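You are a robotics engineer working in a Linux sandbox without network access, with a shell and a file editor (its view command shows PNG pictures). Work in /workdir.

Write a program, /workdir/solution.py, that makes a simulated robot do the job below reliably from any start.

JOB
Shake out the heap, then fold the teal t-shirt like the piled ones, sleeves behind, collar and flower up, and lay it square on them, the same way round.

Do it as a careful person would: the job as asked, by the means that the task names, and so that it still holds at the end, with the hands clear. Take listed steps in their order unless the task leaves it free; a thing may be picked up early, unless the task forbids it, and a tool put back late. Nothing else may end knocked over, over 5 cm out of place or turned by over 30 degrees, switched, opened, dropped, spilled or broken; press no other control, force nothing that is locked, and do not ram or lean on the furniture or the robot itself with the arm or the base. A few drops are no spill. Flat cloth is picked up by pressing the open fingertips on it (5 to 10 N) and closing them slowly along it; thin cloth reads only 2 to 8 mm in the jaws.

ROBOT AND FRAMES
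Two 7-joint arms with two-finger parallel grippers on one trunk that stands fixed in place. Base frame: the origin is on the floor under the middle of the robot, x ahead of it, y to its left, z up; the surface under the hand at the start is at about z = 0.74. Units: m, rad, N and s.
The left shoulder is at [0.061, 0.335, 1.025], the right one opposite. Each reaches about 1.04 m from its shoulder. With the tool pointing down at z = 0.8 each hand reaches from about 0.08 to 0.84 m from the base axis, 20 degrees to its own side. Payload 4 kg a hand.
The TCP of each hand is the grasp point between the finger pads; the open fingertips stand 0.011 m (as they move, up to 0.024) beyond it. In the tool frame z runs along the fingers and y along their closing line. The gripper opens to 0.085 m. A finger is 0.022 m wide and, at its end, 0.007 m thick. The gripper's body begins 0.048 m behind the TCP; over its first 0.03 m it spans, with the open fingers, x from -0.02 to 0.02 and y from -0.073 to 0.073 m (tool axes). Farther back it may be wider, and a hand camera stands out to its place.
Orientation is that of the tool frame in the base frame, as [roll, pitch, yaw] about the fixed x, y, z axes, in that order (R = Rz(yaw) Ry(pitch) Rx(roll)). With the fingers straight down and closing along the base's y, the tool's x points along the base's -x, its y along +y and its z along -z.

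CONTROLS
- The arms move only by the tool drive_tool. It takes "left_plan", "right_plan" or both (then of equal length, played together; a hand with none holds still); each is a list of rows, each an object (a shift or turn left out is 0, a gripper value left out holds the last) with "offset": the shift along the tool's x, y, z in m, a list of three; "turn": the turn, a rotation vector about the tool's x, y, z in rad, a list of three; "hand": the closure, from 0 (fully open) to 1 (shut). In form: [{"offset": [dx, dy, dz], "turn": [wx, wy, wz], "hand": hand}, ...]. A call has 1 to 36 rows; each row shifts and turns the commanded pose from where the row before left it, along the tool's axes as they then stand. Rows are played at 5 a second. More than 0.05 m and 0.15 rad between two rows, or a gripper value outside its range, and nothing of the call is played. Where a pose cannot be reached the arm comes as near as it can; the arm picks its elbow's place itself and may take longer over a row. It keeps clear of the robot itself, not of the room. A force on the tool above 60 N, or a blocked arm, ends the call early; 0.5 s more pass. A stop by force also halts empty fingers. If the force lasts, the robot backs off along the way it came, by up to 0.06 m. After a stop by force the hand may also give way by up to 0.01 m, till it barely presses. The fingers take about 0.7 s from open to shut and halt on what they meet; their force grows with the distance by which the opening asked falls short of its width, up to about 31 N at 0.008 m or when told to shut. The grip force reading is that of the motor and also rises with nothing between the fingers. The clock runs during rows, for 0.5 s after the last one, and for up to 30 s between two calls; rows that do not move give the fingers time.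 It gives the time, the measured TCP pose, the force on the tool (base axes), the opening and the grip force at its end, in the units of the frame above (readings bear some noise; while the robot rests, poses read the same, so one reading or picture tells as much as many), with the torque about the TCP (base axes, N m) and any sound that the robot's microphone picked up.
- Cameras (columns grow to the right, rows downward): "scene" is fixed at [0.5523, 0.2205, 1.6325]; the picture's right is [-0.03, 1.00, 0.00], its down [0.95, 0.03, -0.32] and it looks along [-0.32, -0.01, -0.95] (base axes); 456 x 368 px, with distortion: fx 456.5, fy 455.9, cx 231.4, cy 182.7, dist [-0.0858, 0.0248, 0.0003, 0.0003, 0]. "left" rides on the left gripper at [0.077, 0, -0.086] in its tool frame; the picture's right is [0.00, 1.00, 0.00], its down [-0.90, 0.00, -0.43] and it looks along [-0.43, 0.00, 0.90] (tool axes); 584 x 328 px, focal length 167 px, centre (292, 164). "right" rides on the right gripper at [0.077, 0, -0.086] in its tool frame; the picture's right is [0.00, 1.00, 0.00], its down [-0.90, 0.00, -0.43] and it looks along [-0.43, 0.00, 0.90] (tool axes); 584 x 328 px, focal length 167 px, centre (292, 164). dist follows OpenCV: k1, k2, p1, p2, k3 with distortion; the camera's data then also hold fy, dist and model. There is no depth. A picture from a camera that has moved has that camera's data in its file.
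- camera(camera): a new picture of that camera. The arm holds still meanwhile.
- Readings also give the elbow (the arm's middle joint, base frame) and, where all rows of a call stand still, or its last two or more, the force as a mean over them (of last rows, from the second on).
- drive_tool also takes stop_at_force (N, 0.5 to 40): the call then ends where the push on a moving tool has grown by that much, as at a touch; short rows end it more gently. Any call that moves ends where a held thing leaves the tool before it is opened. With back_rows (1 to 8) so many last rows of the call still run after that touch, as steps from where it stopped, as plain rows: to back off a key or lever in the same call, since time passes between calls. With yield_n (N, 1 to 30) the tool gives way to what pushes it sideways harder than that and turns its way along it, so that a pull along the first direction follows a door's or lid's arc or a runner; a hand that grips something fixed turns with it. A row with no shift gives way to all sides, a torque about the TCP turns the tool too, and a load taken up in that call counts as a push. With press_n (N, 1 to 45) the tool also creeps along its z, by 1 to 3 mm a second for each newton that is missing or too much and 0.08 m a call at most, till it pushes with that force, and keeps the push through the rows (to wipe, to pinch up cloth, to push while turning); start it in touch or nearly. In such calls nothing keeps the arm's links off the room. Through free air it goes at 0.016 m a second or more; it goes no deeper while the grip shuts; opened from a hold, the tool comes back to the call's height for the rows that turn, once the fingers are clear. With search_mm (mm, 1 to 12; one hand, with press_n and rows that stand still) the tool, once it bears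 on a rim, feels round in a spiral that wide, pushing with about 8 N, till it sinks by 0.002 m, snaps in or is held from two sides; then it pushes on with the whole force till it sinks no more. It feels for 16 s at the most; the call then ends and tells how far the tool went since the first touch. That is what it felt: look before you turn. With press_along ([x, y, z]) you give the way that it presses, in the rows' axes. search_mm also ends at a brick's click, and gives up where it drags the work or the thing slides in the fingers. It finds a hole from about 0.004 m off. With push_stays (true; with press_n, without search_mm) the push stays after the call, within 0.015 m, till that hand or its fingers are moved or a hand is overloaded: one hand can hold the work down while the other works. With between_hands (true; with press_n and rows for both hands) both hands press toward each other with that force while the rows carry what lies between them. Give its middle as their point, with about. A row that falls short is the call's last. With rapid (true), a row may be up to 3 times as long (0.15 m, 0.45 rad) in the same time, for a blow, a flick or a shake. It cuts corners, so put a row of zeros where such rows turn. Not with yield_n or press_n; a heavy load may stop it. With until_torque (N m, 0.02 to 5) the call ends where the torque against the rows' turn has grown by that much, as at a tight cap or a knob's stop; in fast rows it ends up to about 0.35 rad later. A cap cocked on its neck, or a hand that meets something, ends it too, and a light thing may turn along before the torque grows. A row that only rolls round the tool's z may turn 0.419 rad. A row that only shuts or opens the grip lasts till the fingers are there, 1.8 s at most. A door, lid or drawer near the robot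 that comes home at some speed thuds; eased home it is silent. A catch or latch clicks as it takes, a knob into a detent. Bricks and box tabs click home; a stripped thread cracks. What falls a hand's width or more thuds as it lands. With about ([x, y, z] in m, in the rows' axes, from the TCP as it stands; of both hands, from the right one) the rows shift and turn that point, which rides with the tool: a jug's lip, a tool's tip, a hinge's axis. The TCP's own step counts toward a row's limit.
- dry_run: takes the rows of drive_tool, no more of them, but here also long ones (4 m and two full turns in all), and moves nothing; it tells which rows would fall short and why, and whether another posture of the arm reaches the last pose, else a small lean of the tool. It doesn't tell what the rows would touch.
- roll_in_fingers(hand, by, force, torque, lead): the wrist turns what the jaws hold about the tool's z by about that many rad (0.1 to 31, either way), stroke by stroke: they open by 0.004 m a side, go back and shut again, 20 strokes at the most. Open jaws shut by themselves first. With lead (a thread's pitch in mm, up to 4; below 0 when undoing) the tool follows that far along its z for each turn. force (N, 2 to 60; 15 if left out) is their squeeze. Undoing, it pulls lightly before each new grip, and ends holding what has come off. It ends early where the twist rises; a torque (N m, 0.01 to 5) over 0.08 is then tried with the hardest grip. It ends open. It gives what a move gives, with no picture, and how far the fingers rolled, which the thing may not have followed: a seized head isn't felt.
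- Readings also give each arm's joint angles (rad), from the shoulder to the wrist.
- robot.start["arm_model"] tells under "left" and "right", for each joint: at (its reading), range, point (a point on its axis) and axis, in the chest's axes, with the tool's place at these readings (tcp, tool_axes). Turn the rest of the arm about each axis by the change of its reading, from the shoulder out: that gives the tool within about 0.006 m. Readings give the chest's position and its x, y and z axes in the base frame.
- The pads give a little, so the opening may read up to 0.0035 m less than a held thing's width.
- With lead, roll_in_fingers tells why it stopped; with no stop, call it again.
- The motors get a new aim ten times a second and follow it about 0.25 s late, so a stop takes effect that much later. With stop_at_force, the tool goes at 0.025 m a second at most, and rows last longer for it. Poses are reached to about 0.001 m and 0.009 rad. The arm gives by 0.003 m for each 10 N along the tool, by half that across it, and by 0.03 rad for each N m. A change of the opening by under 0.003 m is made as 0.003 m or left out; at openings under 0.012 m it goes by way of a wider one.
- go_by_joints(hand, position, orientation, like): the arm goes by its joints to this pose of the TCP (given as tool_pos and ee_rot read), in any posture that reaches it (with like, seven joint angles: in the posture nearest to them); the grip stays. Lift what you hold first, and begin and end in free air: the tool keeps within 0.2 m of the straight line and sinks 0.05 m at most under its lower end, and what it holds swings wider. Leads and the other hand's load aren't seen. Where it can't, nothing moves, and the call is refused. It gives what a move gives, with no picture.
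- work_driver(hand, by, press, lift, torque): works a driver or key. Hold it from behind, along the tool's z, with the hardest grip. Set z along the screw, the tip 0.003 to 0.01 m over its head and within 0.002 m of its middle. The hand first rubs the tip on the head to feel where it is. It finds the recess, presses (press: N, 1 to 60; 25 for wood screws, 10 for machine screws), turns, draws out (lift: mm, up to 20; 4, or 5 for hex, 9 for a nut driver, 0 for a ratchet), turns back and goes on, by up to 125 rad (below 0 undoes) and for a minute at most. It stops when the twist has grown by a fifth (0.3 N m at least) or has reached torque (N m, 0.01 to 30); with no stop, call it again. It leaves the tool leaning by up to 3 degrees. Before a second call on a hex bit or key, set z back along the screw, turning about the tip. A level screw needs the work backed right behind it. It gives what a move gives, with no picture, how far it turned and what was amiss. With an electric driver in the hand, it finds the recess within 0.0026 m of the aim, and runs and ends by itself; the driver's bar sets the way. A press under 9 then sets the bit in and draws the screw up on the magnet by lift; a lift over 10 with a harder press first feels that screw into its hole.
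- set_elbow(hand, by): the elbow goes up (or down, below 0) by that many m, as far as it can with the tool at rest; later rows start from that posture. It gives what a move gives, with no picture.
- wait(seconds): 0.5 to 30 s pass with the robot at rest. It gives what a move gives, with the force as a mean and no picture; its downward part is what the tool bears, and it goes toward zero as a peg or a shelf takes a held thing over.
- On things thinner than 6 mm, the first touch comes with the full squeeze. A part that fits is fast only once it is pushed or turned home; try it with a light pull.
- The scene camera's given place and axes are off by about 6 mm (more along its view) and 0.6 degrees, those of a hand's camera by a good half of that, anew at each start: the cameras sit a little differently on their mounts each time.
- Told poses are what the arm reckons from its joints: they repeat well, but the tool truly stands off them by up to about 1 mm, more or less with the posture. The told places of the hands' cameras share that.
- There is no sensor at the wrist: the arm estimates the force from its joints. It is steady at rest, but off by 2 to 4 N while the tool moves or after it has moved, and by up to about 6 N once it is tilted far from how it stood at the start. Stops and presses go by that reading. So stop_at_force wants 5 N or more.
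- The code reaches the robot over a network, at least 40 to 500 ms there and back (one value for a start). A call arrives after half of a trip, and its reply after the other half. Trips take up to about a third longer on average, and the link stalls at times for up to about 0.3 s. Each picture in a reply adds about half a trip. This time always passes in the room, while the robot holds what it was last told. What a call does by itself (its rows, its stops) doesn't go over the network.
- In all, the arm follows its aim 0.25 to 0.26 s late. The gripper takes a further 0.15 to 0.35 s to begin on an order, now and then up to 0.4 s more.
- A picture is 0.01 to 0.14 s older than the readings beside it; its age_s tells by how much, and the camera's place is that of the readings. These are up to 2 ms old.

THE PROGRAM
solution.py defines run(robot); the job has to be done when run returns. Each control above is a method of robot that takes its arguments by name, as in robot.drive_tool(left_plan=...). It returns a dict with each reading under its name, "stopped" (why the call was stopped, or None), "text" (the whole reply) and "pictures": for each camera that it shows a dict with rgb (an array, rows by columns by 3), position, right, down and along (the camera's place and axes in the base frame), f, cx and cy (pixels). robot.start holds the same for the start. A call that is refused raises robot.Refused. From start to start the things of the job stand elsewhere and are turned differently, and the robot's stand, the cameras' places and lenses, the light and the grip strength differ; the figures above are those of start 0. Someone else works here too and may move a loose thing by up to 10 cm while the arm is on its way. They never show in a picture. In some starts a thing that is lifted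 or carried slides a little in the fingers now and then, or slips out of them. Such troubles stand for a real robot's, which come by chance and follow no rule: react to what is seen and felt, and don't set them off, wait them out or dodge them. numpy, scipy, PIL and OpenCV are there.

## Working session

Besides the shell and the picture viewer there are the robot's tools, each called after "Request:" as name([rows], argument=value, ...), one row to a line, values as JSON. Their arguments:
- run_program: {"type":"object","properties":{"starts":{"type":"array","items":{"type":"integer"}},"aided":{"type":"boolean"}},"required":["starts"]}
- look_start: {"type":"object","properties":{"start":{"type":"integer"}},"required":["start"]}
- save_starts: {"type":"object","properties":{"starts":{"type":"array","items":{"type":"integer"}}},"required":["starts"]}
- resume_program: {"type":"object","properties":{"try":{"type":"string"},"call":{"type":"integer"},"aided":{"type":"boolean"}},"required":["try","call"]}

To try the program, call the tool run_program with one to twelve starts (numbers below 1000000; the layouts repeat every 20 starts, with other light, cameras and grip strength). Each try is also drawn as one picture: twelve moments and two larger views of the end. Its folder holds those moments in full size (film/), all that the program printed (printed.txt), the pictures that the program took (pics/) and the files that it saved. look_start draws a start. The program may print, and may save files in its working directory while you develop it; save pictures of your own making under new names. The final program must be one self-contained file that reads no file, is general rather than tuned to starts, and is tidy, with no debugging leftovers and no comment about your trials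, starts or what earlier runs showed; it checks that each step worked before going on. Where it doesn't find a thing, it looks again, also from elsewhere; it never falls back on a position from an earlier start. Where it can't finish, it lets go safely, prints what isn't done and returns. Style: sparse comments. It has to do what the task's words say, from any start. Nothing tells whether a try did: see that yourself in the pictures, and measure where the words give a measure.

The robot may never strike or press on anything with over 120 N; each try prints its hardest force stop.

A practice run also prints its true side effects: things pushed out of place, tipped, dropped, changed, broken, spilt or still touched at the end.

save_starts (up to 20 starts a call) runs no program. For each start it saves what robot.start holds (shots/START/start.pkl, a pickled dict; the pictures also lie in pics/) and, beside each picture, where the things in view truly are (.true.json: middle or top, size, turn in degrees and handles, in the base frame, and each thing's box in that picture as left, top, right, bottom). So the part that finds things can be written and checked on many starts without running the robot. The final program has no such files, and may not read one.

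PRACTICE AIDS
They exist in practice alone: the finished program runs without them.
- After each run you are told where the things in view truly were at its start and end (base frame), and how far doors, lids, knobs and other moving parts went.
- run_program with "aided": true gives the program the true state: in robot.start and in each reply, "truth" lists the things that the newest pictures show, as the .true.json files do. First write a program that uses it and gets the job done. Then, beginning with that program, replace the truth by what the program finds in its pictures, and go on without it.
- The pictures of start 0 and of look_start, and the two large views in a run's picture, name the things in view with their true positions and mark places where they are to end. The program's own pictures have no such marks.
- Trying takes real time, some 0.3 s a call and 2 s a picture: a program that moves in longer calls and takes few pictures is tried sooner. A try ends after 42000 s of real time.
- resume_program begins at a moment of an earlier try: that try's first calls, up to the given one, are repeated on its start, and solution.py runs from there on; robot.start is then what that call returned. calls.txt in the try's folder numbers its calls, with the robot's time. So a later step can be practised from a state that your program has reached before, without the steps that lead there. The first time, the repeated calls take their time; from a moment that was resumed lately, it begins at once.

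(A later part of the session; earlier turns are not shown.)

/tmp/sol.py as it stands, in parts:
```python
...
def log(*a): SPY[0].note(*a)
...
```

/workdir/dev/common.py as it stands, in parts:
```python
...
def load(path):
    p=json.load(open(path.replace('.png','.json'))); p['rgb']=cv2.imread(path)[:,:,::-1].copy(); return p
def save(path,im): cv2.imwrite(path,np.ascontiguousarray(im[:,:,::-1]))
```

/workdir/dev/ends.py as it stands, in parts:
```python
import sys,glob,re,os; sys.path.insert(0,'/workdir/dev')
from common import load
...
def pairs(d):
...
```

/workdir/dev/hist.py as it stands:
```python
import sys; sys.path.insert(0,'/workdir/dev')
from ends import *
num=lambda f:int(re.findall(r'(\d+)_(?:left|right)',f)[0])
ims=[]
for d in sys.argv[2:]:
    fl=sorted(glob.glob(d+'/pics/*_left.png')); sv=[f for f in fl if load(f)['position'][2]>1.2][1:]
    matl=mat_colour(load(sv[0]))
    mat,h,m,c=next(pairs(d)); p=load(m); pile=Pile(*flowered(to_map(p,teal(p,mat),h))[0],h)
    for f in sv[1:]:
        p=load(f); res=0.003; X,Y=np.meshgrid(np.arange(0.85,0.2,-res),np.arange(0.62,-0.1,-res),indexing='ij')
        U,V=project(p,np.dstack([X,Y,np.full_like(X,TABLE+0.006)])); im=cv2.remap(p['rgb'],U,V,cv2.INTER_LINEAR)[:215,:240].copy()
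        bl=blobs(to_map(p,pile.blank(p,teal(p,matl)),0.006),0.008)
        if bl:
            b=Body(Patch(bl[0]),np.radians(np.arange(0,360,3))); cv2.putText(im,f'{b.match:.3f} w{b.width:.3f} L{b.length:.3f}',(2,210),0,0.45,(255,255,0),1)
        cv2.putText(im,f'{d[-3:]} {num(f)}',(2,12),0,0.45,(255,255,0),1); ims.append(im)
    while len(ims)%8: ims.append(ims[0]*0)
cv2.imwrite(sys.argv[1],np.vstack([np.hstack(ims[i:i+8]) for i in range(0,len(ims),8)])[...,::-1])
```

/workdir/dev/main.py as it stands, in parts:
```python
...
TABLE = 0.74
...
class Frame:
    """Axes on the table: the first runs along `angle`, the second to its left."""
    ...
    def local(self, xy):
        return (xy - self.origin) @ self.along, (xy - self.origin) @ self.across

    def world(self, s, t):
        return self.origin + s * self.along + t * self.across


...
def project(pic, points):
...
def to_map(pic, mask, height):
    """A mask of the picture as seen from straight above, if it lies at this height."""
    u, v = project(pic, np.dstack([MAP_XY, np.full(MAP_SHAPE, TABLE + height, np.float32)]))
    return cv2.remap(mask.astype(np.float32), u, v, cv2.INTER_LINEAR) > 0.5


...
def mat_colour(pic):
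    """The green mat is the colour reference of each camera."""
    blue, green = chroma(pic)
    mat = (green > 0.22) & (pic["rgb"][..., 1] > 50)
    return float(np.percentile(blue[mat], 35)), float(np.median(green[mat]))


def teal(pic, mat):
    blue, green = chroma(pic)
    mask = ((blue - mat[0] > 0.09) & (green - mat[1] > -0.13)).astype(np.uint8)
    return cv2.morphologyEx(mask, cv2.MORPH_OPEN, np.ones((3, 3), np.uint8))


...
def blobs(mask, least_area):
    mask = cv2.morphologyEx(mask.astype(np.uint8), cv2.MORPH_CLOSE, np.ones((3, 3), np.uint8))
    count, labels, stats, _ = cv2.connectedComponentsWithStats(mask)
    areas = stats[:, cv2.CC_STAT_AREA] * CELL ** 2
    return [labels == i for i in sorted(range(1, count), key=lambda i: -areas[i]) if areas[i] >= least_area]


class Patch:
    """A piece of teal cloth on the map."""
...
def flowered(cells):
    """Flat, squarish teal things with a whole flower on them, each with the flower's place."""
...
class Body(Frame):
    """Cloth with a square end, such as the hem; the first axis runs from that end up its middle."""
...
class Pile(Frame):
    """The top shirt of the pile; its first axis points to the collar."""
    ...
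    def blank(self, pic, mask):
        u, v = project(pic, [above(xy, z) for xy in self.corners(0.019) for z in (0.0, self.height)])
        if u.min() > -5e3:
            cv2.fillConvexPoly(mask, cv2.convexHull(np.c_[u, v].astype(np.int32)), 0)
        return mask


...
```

Request:
run_program(starts=[212,215,221,222,227,236])

```text
start 212: the program ran to its end; ended at 272 s after 114 calls; force stops 0; side effects: none; picture: runs/022_start212/film.png
truly, at the start (base frame, m): teal t-shirt middle [0.432, 0.317, 0.772], its own corners (two of the hem, then the upper outer ends) [[0.511, 0.321, 0.741], [0.439, 0.312, 0.741], [0.383, 0.415, 0.741], [0.487, 0.24, 0.741]], the middle of its top edge [0.348, 0.339, 0.745], 20% lying open; folded teal t-shirt middle [0.45, -0.174, 0.78], turned -98.0 degrees; folded teal t-shirt middle [0.447, -0.188, 0.759], turned -101.0 degrees; pile board middle [0.448, -0.179, 0.744], turned -100.0 degrees
truly, at the end (base frame, m): teal t-shirt middle [0.431, -0.171, 0.805], its own corners (two of the hem, then the upper outer ends) [[0.524, -0.171, 0.807], [0.532, -0.232, 0.797], [0.432, -0.218, 0.812], [0.485, -0.175, 0.818]], the middle of its top edge [0.539, -0.185, 0.794], 24% lying open; folded teal t-shirt middle [0.45, -0.174, 0.78], turned -98.0 degrees; folded teal t-shirt middle [0.447, -0.188, 0.759], turned -101.0 degrees; pile board middle [0.448, -0.179, 0.744], turned -100.0 degrees
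truly, parts that move: stock room door turns from 0 (shut) to 100 (open) degrees: 92 at the start, 92 to 92 on the way, 92 at the end; stock room door lever turns from 0 (shut) to 40 (open) degrees: -0 at the start, -0 to -0 on the way, -0 at the end

start 215: the program ran to its end; ended at 277 s after 113 calls; force stops 0; side effects: none; picture: runs/022_start215/film.png
truly, at the start (base frame, m): teal t-shirt middle [0.435, 0.313, 0.775], its own corners (two of the hem, then the upper outer ends) [[0.428, 0.269, 0.741], [0.408, 0.319, 0.742], [0.426, 0.428, 0.741], [0.493, 0.273, 0.741]], the middle of its top edge [0.436, 0.342, 0.797], 18% lying open; folded teal t-shirt middle [0.439, -0.164, 0.78], turned -87.0 degrees; folded teal t-shirt middle [0.44, -0.171, 0.759], turned -89.0 degrees; pile board middle [0.438, -0.169, 0.744], turned -88.0 degrees
truly, at the end (base frame, m): teal t-shirt middle [0.426, -0.16, 0.804], its own corners (two of the hem, then the upper outer ends) [[0.503, -0.141, 0.803], [0.484, -0.182, 0.8], [0.474, -0.162, 0.798], [0.494, -0.114, 0.803]], the middle of its top edge [0.555, -0.146, 0.792], 29% lying open; folded teal t-shirt middle [0.439, -0.164, 0.78], turned -87.0 degrees; folded teal t-shirt middle [0.44, -0.171, 0.759], turned -89.0 degrees; pile board middle [0.438, -0.169, 0.744], turned -88.0 degrees
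truly, parts that move: stock room door turns from 0 (shut) to 100 (open) degrees: 92 at the start, 92 to 92 on the way, 92 at the end; stock room door lever turns from 0 (shut) to 40 (open) degrees: -0 at the start, -0 to -0 on the way, -0 at the end

start 221: the program ran to its end; ended at 531 s after 225 calls; force stops 0; side effects: none; picture: runs/022_start221/film.png
truly, at the start (base frame, m): teal t-shirt middle [0.435, 0.313, 0.775], its own corners (two of the hem, then the upper outer ends) [[0.428, 0.269, 0.741], [0.408, 0.319, 0.742], [0.426, 0.428, 0.741], [0.493, 0.273, 0.741]], the middle of its top edge [0.436, 0.342, 0.797], 18% lying open; folded teal t-shirt middle [0.42, -0.247, 0.78], turned -99.0 degrees; folded teal t-shirt middle [0.417, -0.26, 0.759], turned -102.0 degrees; pile board middle [0.418, -0.252, 0.744], turned -101.0 degrees
truly, at the end (base frame, m): teal t-shirt middle [0.411, -0.249, 0.804], its own corners (two of the hem, then the upper outer ends) [[0.496, -0.234, 0.795], [0.487, -0.3, 0.796], [0.442, -0.309, 0.811], [0.481, -0.258, 0.812]], the middle of its top edge [0.526, -0.274, 0.792], 26% lying open; folded teal t-shirt middle [0.42, -0.247, 0.78], turned -99.0 degrees; folded teal t-shirt middle [0.417, -0.26, 0.759], turned -102.0 degrees; pile board middle [0.418, -0.252, 0.744], turned -101.0 degrees
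truly, parts that move: stock room door turns from 0 (shut) to 100 (open) degrees: 92 at the start, 92 to 92 on the way, 92 at the end; stock room door lever turns from 0 (shut) to 40 (open) degrees: -0 at the start, -0 to -0 on the way, -0 at the end

start 222: the program ran to its end; ended at 553 s after 201 calls; force stops 0; side effects: none; picture: runs/022_start222/film.png
truly, at the start (base frame, m): teal t-shirt middle [0.435, 0.313, 0.775], its own corners (two of the hem, then the upper outer ends) [[0.428, 0.269, 0.741], [0.408, 0.319, 0.742], [0.426, 0.428, 0.741], [0.493, 0.273, 0.741]], the middle of its top edge [0.436, 0.342, 0.797], 18% lying open
truly, at the end (base frame, m): teal t-shirt middle [0.438, -0.303, 0.805], its own corners (two of the hem, then the upper outer ends) [[0.512, -0.282, 0.793], [0.493, -0.339, 0.793], [0.497, -0.308, 0.802], [0.501, -0.283, 0.81]], the middle of its top edge [0.554, -0.286, 0.792], 27% lying open; folded teal t-shirt middle [0.445, -0.301, 0.78], turned -86.0 degrees; folded teal t-shirt middle [0.447, -0.307, 0.759], turned -88.0 degrees; pile board middle [0.444, -0.306, 0.744], turned -87.0 degrees
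truly, parts that move: stock room door turns from 0 (shut) to 100 (open) degrees: 92 at the start, 92 to 92 on the way, 92 at the end; stock room door lever turns from 0 (shut) to 40 (open) degrees: -0 at the start, -0 to -0 on the way, -0 at the end

start 227: the program ran to its end; ended at 1211 s after 428 calls; force stops 0; side effects: none; picture: runs/022_start227/film.png
truly, at the start (base frame, m): teal t-shirt middle [0.432, 0.317, 0.772], its own corners (two of the hem, then the upper outer ends) [[0.511, 0.321, 0.741], [0.439, 0.312, 0.741], [0.383, 0.415, 0.741], [0.487, 0.24, 0.741]], the middle of its top edge [0.348, 0.339, 0.745], 20% lying open; folded teal t-shirt middle [0.422, -0.227, 0.78], turned -88.0 degrees; folded teal t-shirt middle [0.422, -0.235, 0.759], turned -91.0 degrees; pile board middle [0.421, -0.232, 0.744], turned -89.0 degrees
truly, at the end (base frame, m): teal t-shirt middle [0.416, -0.235, 0.805], its own corners (two of the hem, then the upper outer ends) [[0.51, -0.193, 0.792], [0.486, -0.267, 0.793], [0.43, -0.249, 0.8], [0.479, -0.216, 0.795]], the middle of its top edge [0.539, -0.235, 0.792], 28% lying open; folded teal t-shirt middle [0.422, -0.227, 0.78], turned -88.0 degrees; folded teal t-shirt middle [0.422, -0.235, 0.759], turned -91.0 degrees; pile board middle [0.421, -0.232, 0.744], turned -89.0 degrees
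truly, parts that move: stock room door turns from 0 (shut) to 100 (open) degrees: 92 at the start, 92 to 92 on the way, 92 at the end; stock room door lever turns from 0 (shut) to 40 (open) degrees: -0 at the start, -0 to -0 on the way, -0 at the end

start 236: the program ran to its end; ended at 271 s after 114 calls; force stops 0; side effects: none; picture: runs/022_start236/film.png
truly, at the start (base frame, m): teal t-shirt middle [0.438, 0.335, 0.772], its own corners (two of the hem, then the upper outer ends) [[0.359, 0.331, 0.741], [0.431, 0.34, 0.741], [0.487, 0.237, 0.741], [0.383, 0.412, 0.741]], the middle of its top edge [0.522, 0.313, 0.745], 20% lying open; folded teal t-shirt middle [0.43, -0.159, 0.78], turned -96.0 degrees; folded teal t-shirt middle [0.427, -0.173, 0.759], turned -99.0 degrees; pile board middle [0.428, -0.164, 0.744], turned -97.0 degrees
truly, at the end (base frame, m): teal t-shirt middle [0.422, -0.155, 0.804], its own corners (two of the hem, then the upper outer ends) [[0.482, -0.133, 0.798], [0.475, -0.19, 0.795], [0.465, -0.152, 0.804], [0.498, -0.141, 0.791]], the middle of its top edge [0.556, -0.157, 0.79], 30% lying open; folded teal t-shirt middle [0.43, -0.159, 0.78], turned -96.0 degrees; folded teal t-shirt middle [0.427, -0.173, 0.759], turned -99.0 degrees; pile board middle [0.428, -0.164, 0.744], turned -97.0 degrees
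truly, parts that move: stock room door turns from 0 (shut) to 100 (open) degrees: 92 at the start, 92 to 92 on the way, 92 at the end; stock room door lever turns from 0 (shut) to 40 (open) degrees: -0 at the start, -0 to -0 on the way, -0 at the end
```

```bash
cd /workdir; cp -r runs/022_* dev/keep/; python3 dev/ends.py /tmp/ends22.png runs/022_*; python3 dev/fin3.py /tmp/f22.png runs/022_start212:0.45,-0.174,-98 runs/022_start215:0.439,-0.164,-87 runs/022_start221:0.42,-0.247,-99 runs/022_start222:0.445,-0.301,-86 runs/022_start227:0.422,-0.227,-88 runs/022_start236:0.43,-0.159,-96; python3 dev/hist.py /tmp/h1.png runs/022_start227; python3 dev/hist.py /tmp/h2.png runs/022_start221 runs/022_start222 runs/022_start212; cat runs/022_*/printed.txt
```

```text
022_start212 140 beyond 0.006 excess -0.005 sq 0.925 own 0.927 ang  -0.6 along -0.003 aside  0.000 out 0.002 size 0.210 0.166
022_start215 139 beyond 0.012 excess 0.016 sq 0.910 own 0.919 ang   1.4 along  0.018 aside  0.005 out 0.003 size 0.235 0.183
022_start221 139 beyond 0.016 excess 0.014 sq 0.854 own 0.907 ang   5.3 along -0.005 aside  0.014 out 0.003 size 0.225 0.188
022_start221 263 beyond 0.004 excess 0.003 sq 0.933 own 0.938 ang  -1.1 along  0.020 aside -0.008 out 0.003 size 0.221 0.169
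022_start222 240 beyond 0.006 excess 0.004 sq 0.914 own 0.916 ang  -0.6 along  0.023 aside  0.003 out 0.005 size 0.222 0.176
022_start227 142 beyond 0.022 excess 0.023 sq 0.841 own 0.869 ang   8.4 along  0.026 aside  0.006 out 0.010 size 0.237 0.186
022_start227 266 beyond 0.008 excess 0.010 sq 0.868 own 0.893 ang   7.7 along  0.016 aside  0.001 out 0.008 size 0.223 0.174
022_start227 481 beyond 0.013 excess 0.014 sq 0.880 own 0.886 ang   2.4 along  0.019 aside -0.009 out 0.004 size 0.229 0.183
022_start236 140 beyond 0.022 excess 0.024 sq 0.884 own 0.906 ang   3.7 along  0.025 aside  0.007 out 0.005 size 0.239 0.190
runs/022_start212 140_right.png s [-0.117  0.096] t [-0.082  0.088] fill 0.919
runs/022_start215 139_right.png s [-0.111  0.119] t [-0.081  0.101] fill 0.927
runs/022_start221 263_right.png s [-0.116  0.107] t [-0.085  0.087] fill 0.927
runs/022_start222 240_right.png s [-0.105  0.117] t [-0.089  0.087] fill 0.909
runs/022_start227 481_right.png s [-0.108  0.122] t [-0.098  0.085] fill 0.885
runs/022_start236 140_right.png s [-0.112  0.13 ] t [-0.09   0.102] fill 0.889
```

View /tmp/f22.png

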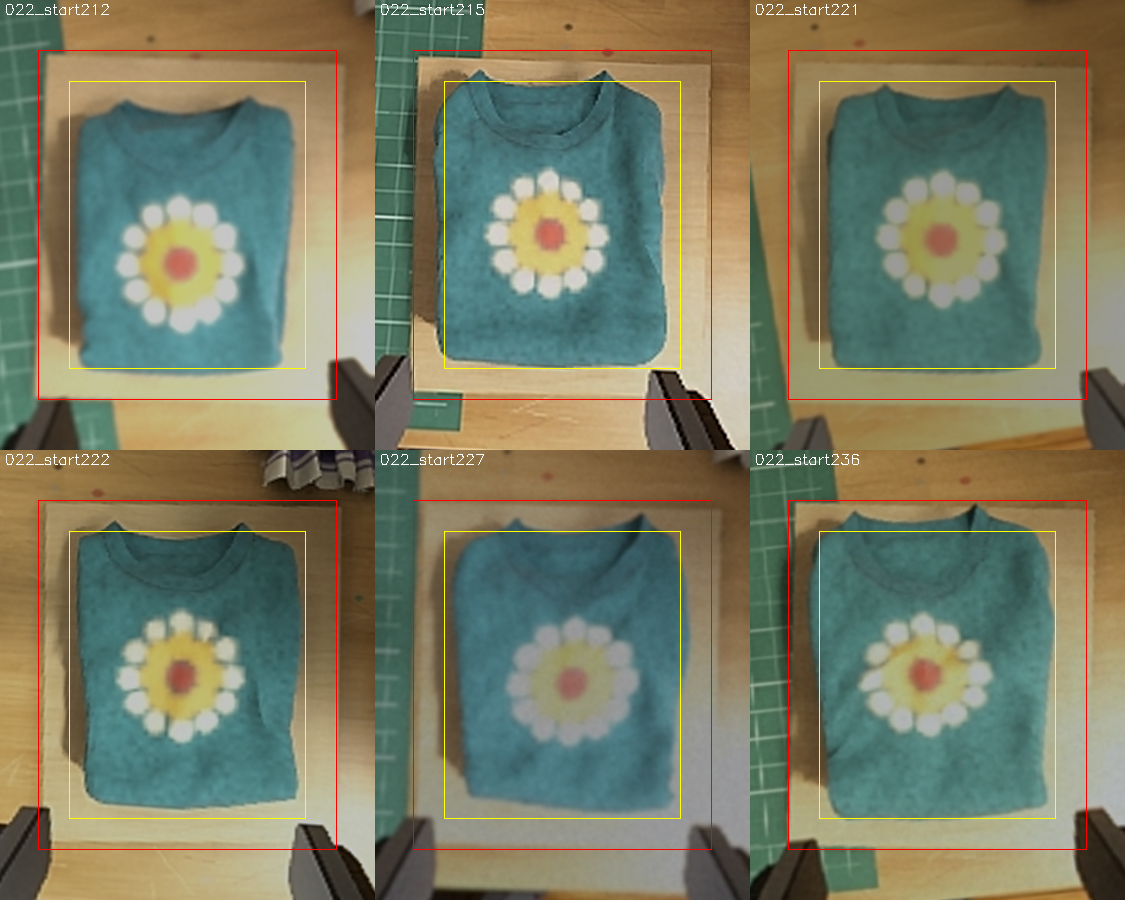

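View /tmp/h1.png

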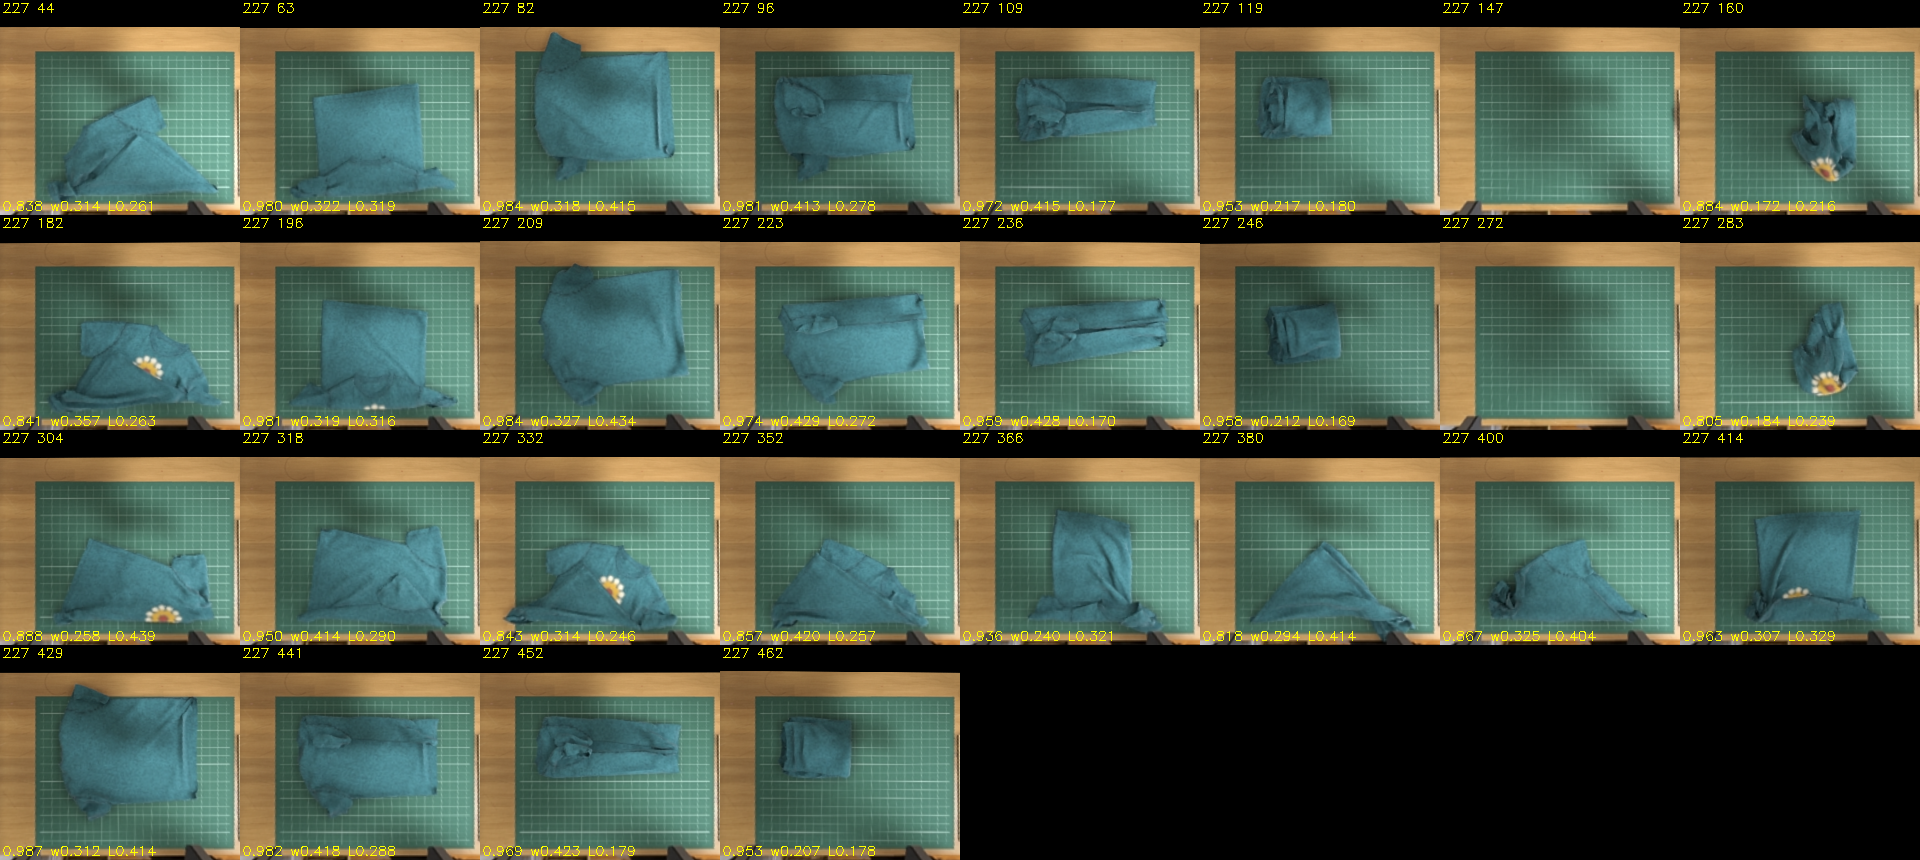

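View /tmp/h2.png

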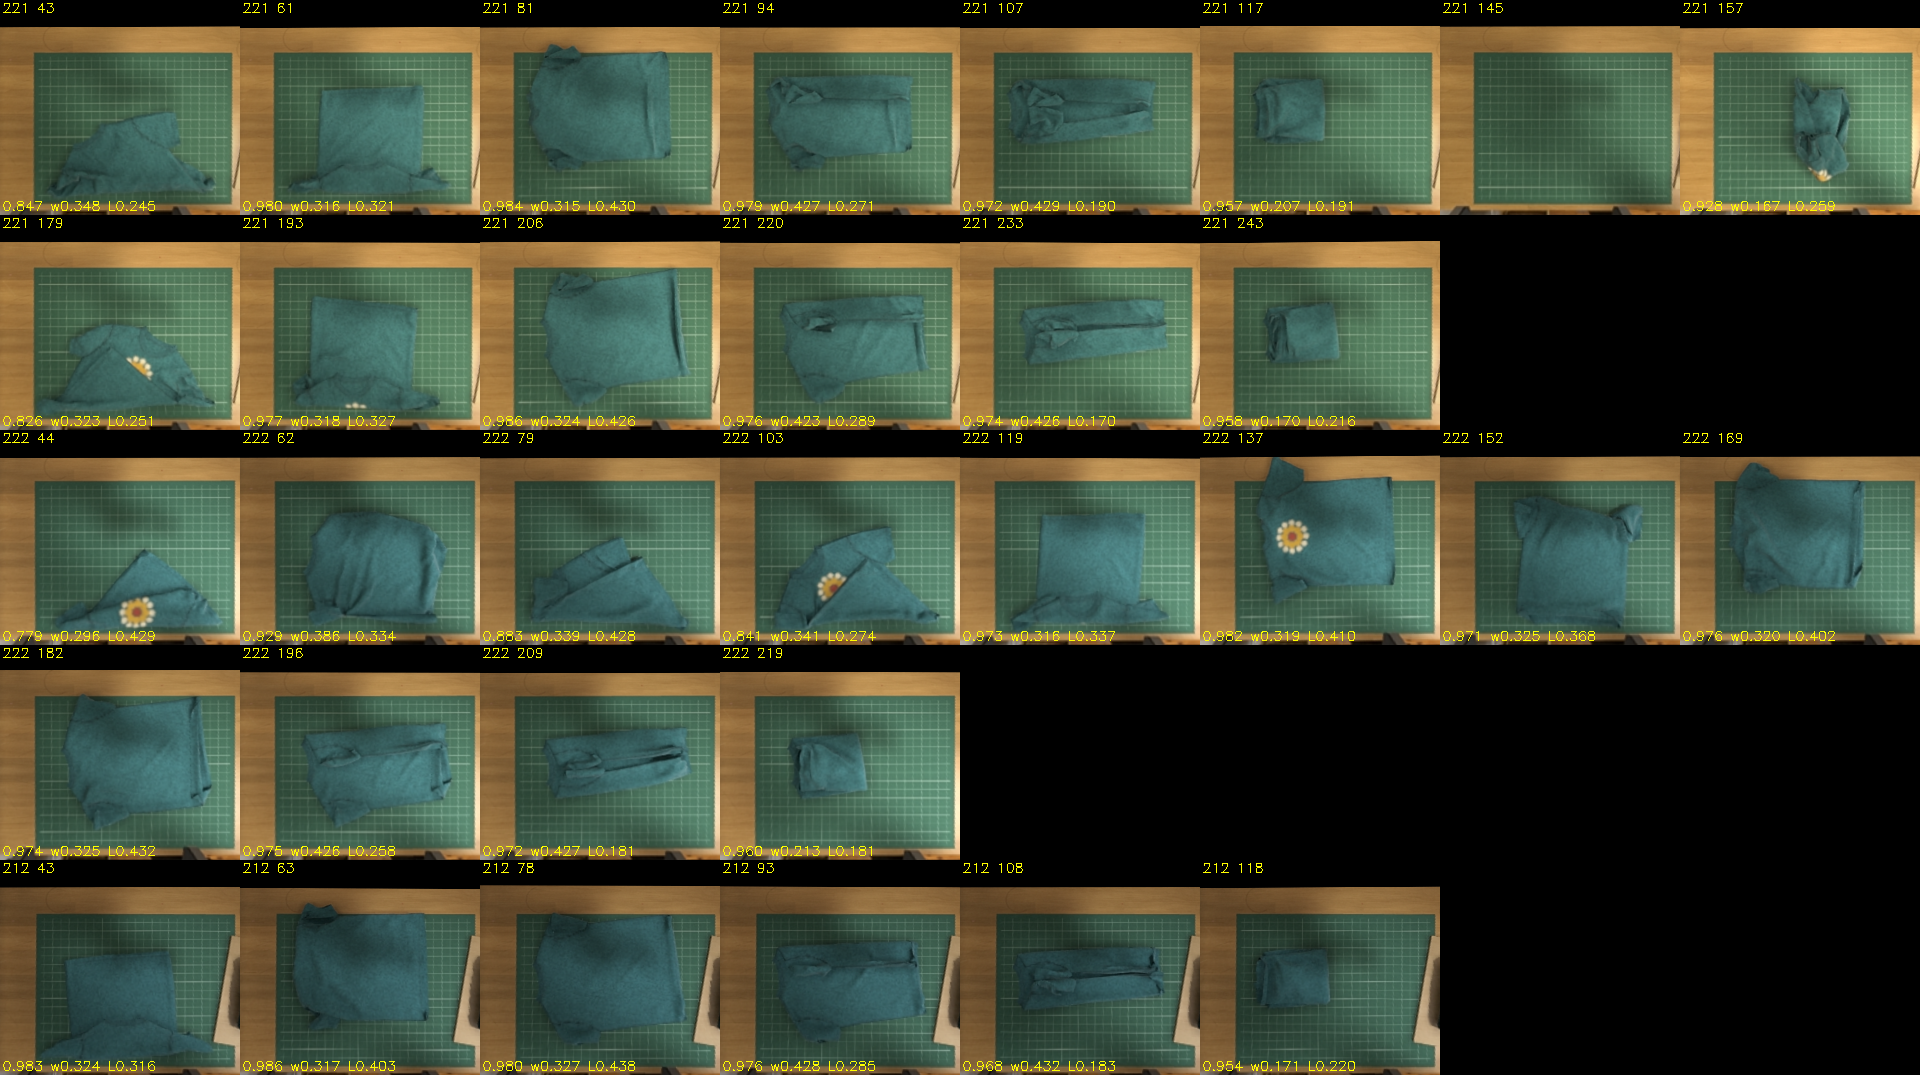

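```bash
cd /workdir; cat > /tmp/v.py <<'EOF'
import sys; sys.path.insert(0,'/workdir/dev')
from ends import *
T={'021_start210':(0.445,-0.183,-95,0.444,-0.188,-96,0.55,-0.195,0.792),'021_start211':(0.42,-0.208,-91,0.419,-0.213,-92,0.549,-0.223,0.778),'021_start213':(0.468,-0.17,-91,0.467,-0.175,-92,0.589,-0.175,0.796),
'021_start217':(0.433,-0.221,-83,0.432,-0.226,-85,0.555,-0.189,0.793),'021_start218':(0.422,-0.186,-92,0.42,-0.19,-94,0.542,-0.207,0.787),'021_start219':(0.418,-0.231,-97,0.416,-0.236,-98,0.53,-0.231,0.792),
'022_start212':(0.45,-0.174,-98,0.448,-0.179,-100,0.539,-0.185,0.794),'022_start215':(0.439,-0.164,-87,0.438,-0.169,-88,0.555,-0.146,0.792),'022_start221':(0.42,-0.247,-99,0.418,-0.252,-101,0.526,-0.274,0.792),
'022_start222':(0.445,-0.301,-86,0.444,-0.306,-87,0.554,-0.286,0.792),'022_start227':(0.422,-0.227,-88,0.421,-0.232,-89,0.539,-0.235,0.792),'022_start236':(0.43,-0.159,-96,0.428,-0.164,-97,0.556,-0.157,0.79)}
ims=[]
for k,(x,y,a,bx,by,ba,nx,ny,nz) in T.items():
    mat,h,m,c=list(pairs('runs/'+k))[-1]; F=Frame((x,y),np.radians(a+90)); B=Frame((bx,by),np.radians(ba+90)); out=[]
    for f,z in ((m,0.781),(c,0.798)):
        p=load(f); s,t=F.local(flowered(to_map(p,teal(p,mat),z-TABLE))[0][0].xy); out.append(np.array([s.min()-.001,s.max()+.001,t.min()-.001,t.max()+.001]))
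        if k[-3:] in ('211','217','236','212'):
            K=3; im=cv2.resize(p['rgb'],None,fx=K,fy=K,interpolation=cv2.INTER_CUBIC)
            def poly(fr,l,w,z,col):
                u,v=project(p,[[*fr.world(i*l/2,j*w/2),z] for i,j in ((1,1),(1,-1),(-1,-1),(-1,1))]); cv2.polylines(im,[(np.c_[u,v]*K+1).astype('i4')],True,col,1)
            poly(F,0.229,0.189,z,(255,255,0)); poly(B,0.32,0.28,0.749,(255,0,255))
            if f==c: u,v=project(p,[[nx,ny,nz]]); cv2.circle(im,(int(u[0]*K+1),int(v[0]*K+1)),3,(255,0,0),-1)
            im=im[130:600,660:1100].copy(); cv2.putText(im,k[-3:],(4,14),0,0.5,(255,0,0),1); ims.append(im)
    pl,en=out
    print(k,'pile',np.round([pl[1]-pl[0],pl[3]-pl[2]],3),'end',np.round([en[1]-en[0],en[3]-en[2]],3),'edges vs seen pile',np.round((en-pl)*[-1,1,-1,1]*1000).astype(int),'vs true box',np.round((en*[-1,1,-1,1]-[.1145,.1145,.0945,.0945])*1000).astype(int))
cv2.imwrite('/tmp/v.png',np.vstack([np.hstack(ims[i:i+4]) for i in (0,4)])[...,::-1])
EOF
python3 /tmp/v.py
```

```text
021_start210 pile [0.215 0.183] end [0.238 0.207] edges vs seen pile [12 10 20  5] vs true box [ 8  1 19  0]
021_start211 pile [0.214 0.182] end [0.246 0.198] edges vs seen pile [10 22 20 -4] vs true box [ 3 14 15 -6]
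021_start213 pile [0.217 0.185] end [0.247 0.196] edges vs seen pile [12 18  5  7] vs true box [ 8  9 -4 11]
021_start217 pile [0.215 0.181] end [0.254 0.198] edges vs seen pile [12 26 14  3] vs true box [14 11  8  1]
021_start218 pile [0.213 0.182] end [0.232 0.185] edges vs seen pile [ 2 16  9 -6] vs true box [-3  5  5 -9]
021_start219 pile [0.217 0.184] end [0.244 0.203] edges vs seen pile [ 4 22  5 14] vs true box [-1 16  0 14]
022_start212 pile [0.217 0.184] end [0.222 0.177] edges vs seen pile [10 -6 -5 -3] vs true box [  6 -13  -9  -3]
022_start215 pile [0.214 0.179] end [0.238 0.191] edges vs seen pile [ 7 17  1 10] vs true box [  0   9 -10  12]
022_start221 pile [0.217 0.184] end [0.231 0.179] edges vs seen pile [ 5  9  0 -5] vs true box [ 4 -3 -6 -5]
022_start222 pile [0.215 0.184] end [0.229 0.182] edges vs seen pile [ 4 10  2 -3] vs true box [-7  7 -2 -4]
022_start227 pile [0.217 0.182] end [0.238 0.192] edges vs seen pile [ 4 17 10 -1] vs true box [-4 13  7 -5]
022_start236 pile [0.218 0.185] end [0.252 0.202] edges vs seen pile [ 8 27  4 12] vs true box [ 3 21  0 12]
```

View /tmp/v.png

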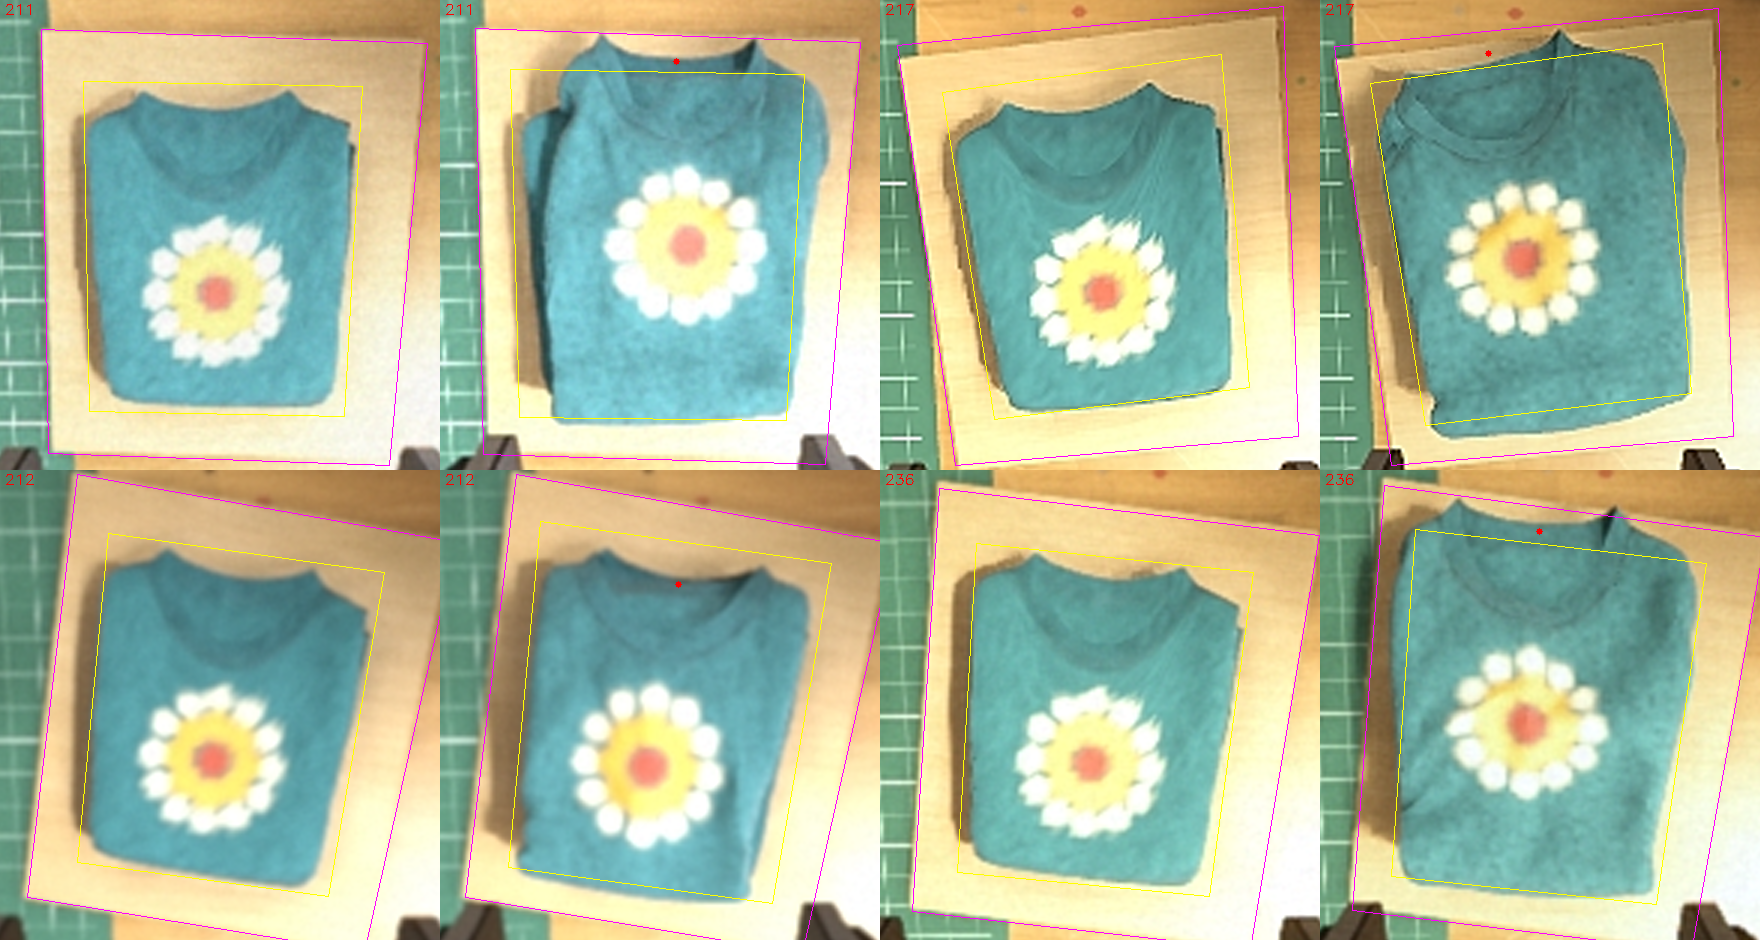

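```bash
cd /workdir; cat > dev/lens.py <<'EOF'
import sys; sys.path.insert(0,'/workdir/dev')
from ends import *
num=lambda f:int(re.findall(r'(\d+)_(?:left|right)',f)[0])
R=[]
for d in sys.argv[1:]:
    dbg=os.path.exists(d+'/log.txt')
    fl=sorted(glob.glob(d+('/c*_left.png' if dbg else '/pics/*_left.png')))
    if not fl: continue
    sv=[f for f in fl if load(f)['position'][2]>1.2][1:]
    matl=mat_colour(load(sv[0]))
    for mat,h,m,c in pairs(d):
        p=load(m); pile=Pile(*flowered(to_map(p,teal(p,mat),h))[0],h)
        s0,t0=pile.local(flowered(to_map(p,teal(p,mat),0.041))[0][0].xy)
        last=[f for f in sv if num(f)<num(m)][-4:]; ang=np.pi/2; bs=[]
        for k,f in enumerate(last):
            p=load(f); hh=0.006 if k==0 else 0.012
            pa=Patch(blobs(to_map(p,pile.blank(p,teal(p,matl)),hh),0.008)[0]); b=Body(pa,ang+np.radians(np.arange(-15,16,3) if k==0 else np.arange(-9,10,3))); ang=b.angle; bs.append(b)
        flat,_,st,pk=bs
        p=load(c); pa,f=flowered(to_map(p,teal(p,mat),0.058))[0]; s,t=pile.local(pa.xy)
        s2,t2=pile.local(flowered(to_map(p,teal(p,mat),h+0.022))[0][0].xy)
        sf=st.local(pk.origin)[0]
        row=[int(d[5:8])>20,flat.length,st.length,pile.length,sf,pk.length,np.ptp(s)+0.002,pile.local(f)[0]-s.min(),s0.min()-s.min(),s.max()-s0.max(),np.ptp(s2)-pile.length,h]
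        R.append(row); print(d[5:],np.round(np.array(row,float),3))
R=np.array(R,float); np.save('/tmp/lens.npy',R)
print('pat flat strip pile fold packet | end flower-fold foldover collarover excess h')
for name,y in (('end',R[:,6]-R[:,3]),('flower',R[:,7]-R[:,3]),('foldover',R[:,8]),('collarover',R[:,9])):
    for cols in ([2],[2,1],[2,5]):
        A=np.c_[np.ones(len(R)),R[:,0],R[:,cols]-[{1:.425,2:.425,5:.21}[c] for c in cols]]; k=np.linalg.lstsq(A,y,rcond=None)[0]; print(name,cols,k.round(4),'sd',y.std().round(4),'->',(y-A@k).std().round(4))
EOF
python3 dev/lens.py runs/022_* runs/021_* runs/017_* runs/016_* runs/015_* runs/014_* 2>&1 | tail -70
```

```text
022_start227 [1.    0.414 0.422 0.216 0.201 0.207 0.238 0.105 0.004 0.017 0.014 0.048]
022_start236 [1.    0.419 0.413 0.218 0.187 0.215 0.253 0.116 0.008 0.027 0.024 0.048]
021_start210 [1.    0.422 0.42  0.216 0.195 0.206 0.238 0.104 0.012 0.01  0.013 0.048]
021_start211 [1.    0.419 0.418 0.218 0.189 0.216 0.238 0.111 0.004 0.02  0.016 0.042]
021_start211 [1.    0.417 0.405 0.216 0.177 0.223 0.246 0.12  0.01  0.022 0.024 0.042]
021_start213 [1.    0.419 0.412 0.215 0.19  0.207 0.247 0.118 0.012 0.018 0.02  0.051]
021_start217 [1.    0.415 0.421 0.218 0.195 0.212 0.246 0.11  0.01  0.02  0.02  0.043]
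021_start217 [1.    0.415 0.409 0.219 0.18  0.217 0.254 0.119 0.012 0.026 0.027 0.043]
021_start218 [1.    0.431 0.423 0.215 0.197 0.213 0.232 0.109 0.002 0.016 0.009 0.046]
021_start219 [1.    0.412 0.423 0.216 0.203 0.205 0.243 0.106 0.004 0.021 0.016 0.049]
017_start141 [0.    0.436 0.431 0.216 0.207 0.211 0.224 0.103 0.006 0.003 0.001 0.044]
017_start142 [ 0.     0.434  0.434  0.215  0.219  0.224  0.225  0.09   0.017 -0.006
  0.001  0.046]
017_start147 [ 0.     0.433  0.428  0.217  0.208  0.208  0.23   0.095  0.011 -0.
 -0.001  0.052]
017_start154 [0.    0.43  0.426 0.216 0.206 0.202 0.236 0.102 0.008 0.014 0.01  0.047]
017_start156 [ 0.     0.426  0.424  0.215  0.207  0.206  0.216  0.086  0.01  -0.003
 -0.003  0.04 ]
017_start159 [0.    0.435 0.423 0.216 0.194 0.213 0.229 0.103 0.007 0.003 0.001 0.05 ]
016_start200 [ 0.     0.424  0.43   0.217  0.205  0.211  0.225  0.099  0.01  -0.001
  0.001  0.045]
016_start201 [0.    0.411 0.419 0.218 0.201 0.205 0.233 0.102 0.008 0.011 0.009 0.043]
016_start201 [0.    0.42  0.422 0.217 0.193 0.219 0.241 0.111 0.006 0.02  0.017 0.043]
016_start201 [ 0.     0.427  0.43   0.216  0.208  0.208  0.224  0.093  0.012 -0.002
  0.002  0.043]
016_start203 [0.    0.437 0.433 0.214 0.213 0.214 0.217 0.089 0.003 0.005 0.001 0.037]
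016_start207 [ 0.     0.442  0.439  0.218  0.217  0.219  0.219  0.095  0.006 -0.004
 -0.003  0.043]
016_start214 [ 0.     0.426  0.427  0.216  0.204  0.21   0.228  0.103 -0.004  0.017
  0.002  0.047]
016_start216 [ 0.     0.426  0.427  0.216  0.209  0.215  0.22   0.097 -0.003  0.007
 -0.004  0.046]
015_start122 [0.    0.42  0.417 0.217 0.192 0.211 0.234 0.107 0.013 0.006 0.009 0.045]
015_start122 [ 0.     0.433  0.429  0.216  0.21   0.214  0.224  0.09   0.013 -0.005
 -0.     0.045]
015_start130 [ 0.     0.434  0.434  0.217  0.213  0.218  0.227  0.086  0.015 -0.002
  0.006  0.042]
015_start130 [ 0.     0.425  0.427  0.216  0.21   0.218  0.216  0.087  0.011 -0.008
 -0.005  0.042]
015_start131 [0.    0.418 0.418 0.216 0.191 0.216 0.245 0.111 0.01  0.02  0.018 0.048]
015_start132 [ 0.     0.412  0.42   0.217  0.208  0.207  0.219  0.089  0.014 -0.008
 -0.003  0.042]
015_start132 [ 0.     0.426  0.425  0.216  0.204  0.208  0.229  0.097  0.018 -0.002
  0.007  0.042]
015_start133 [0.    0.432 0.426 0.216 0.197 0.211 0.233 0.102 0.004 0.012 0.009 0.048]
015_start133 [0.    0.415 0.409 0.216 0.186 0.213 0.261 0.125 0.01  0.034 0.032 0.048]
015_start135 [0.    0.417 0.423 0.217 0.206 0.209 0.234 0.103 0.007 0.01  0.007 0.047]
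015_start135 [ 0.     0.396  0.401  0.217  0.185  0.201  0.224  0.097  0.004  0.004
 -0.004  0.047]
014_start202 [ 0.     0.427  0.428  0.218  0.208  0.209  0.225  0.1    0.015 -0.004
  0.001  0.042]
014_start204 [0.    0.426 0.427 0.217 0.203 0.211 0.229 0.11  0.011 0.003 0.006 0.044]
014_start205 [ 0.     0.419  0.423  0.215  0.214  0.218  0.229  0.088  0.02  -0.006
  0.005  0.047]
014_start206 [0.    0.42  0.424 0.218 0.202 0.205 0.232 0.1   0.011 0.005 0.005 0.046]
014_start208 [0.    0.412 0.416 0.217 0.189 0.212 0.235 0.107 0.015 0.007 0.012 0.041]
014_start209 [0.    0.412 0.412 0.218 0.194 0.208 0.241 0.101 0.011 0.012 0.013 0.048]
pat flat strip pile fold packet | end flower-fold foldover collarover excess h
end [2] [ 0.0121  0.0067 -0.7134] sd 0.0099 -> 0.0068
end [2, 1] [ 0.0121  0.0063 -0.8414  0.1263] sd 0.0099 -> 0.0068
end [2, 5] [ 0.0118  0.0064 -0.7376  0.1887] sd 0.0099 -> 0.0068
flower [2] [-0.118   0.0057 -0.6518] sd 0.0091 -> 0.0064
flower [2, 1] [-0.118   0.0045 -0.9889  0.3326] sd 0.0091 -> 0.0062
flower [2, 5] [-0.1183  0.0053 -0.6814  0.2312] sd 0.0091 -> 0.0063
foldover [2] [ 0.0097 -0.0018 -0.0143] sd 0.0051 -> 0.005
foldover [2, 1] [ 0.0097 -0.0017  0.0276 -0.0413] sd 0.0051 -> 0.005
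foldover [2, 5] [ 0.0095 -0.002  -0.0274  0.1027] sd 0.0051 -> 0.005
collarover [2] [ 0.004   0.0078 -0.7177] sd 0.0106 -> 0.0074
collarover [2, 1] [ 0.004   0.0074 -0.8453  0.1258] sd 0.0106 -> 0.0074
collarover [2, 5] [ 0.0038  0.0076 -0.7342  0.128 ] sd 0.0106 -> 0.0074
```

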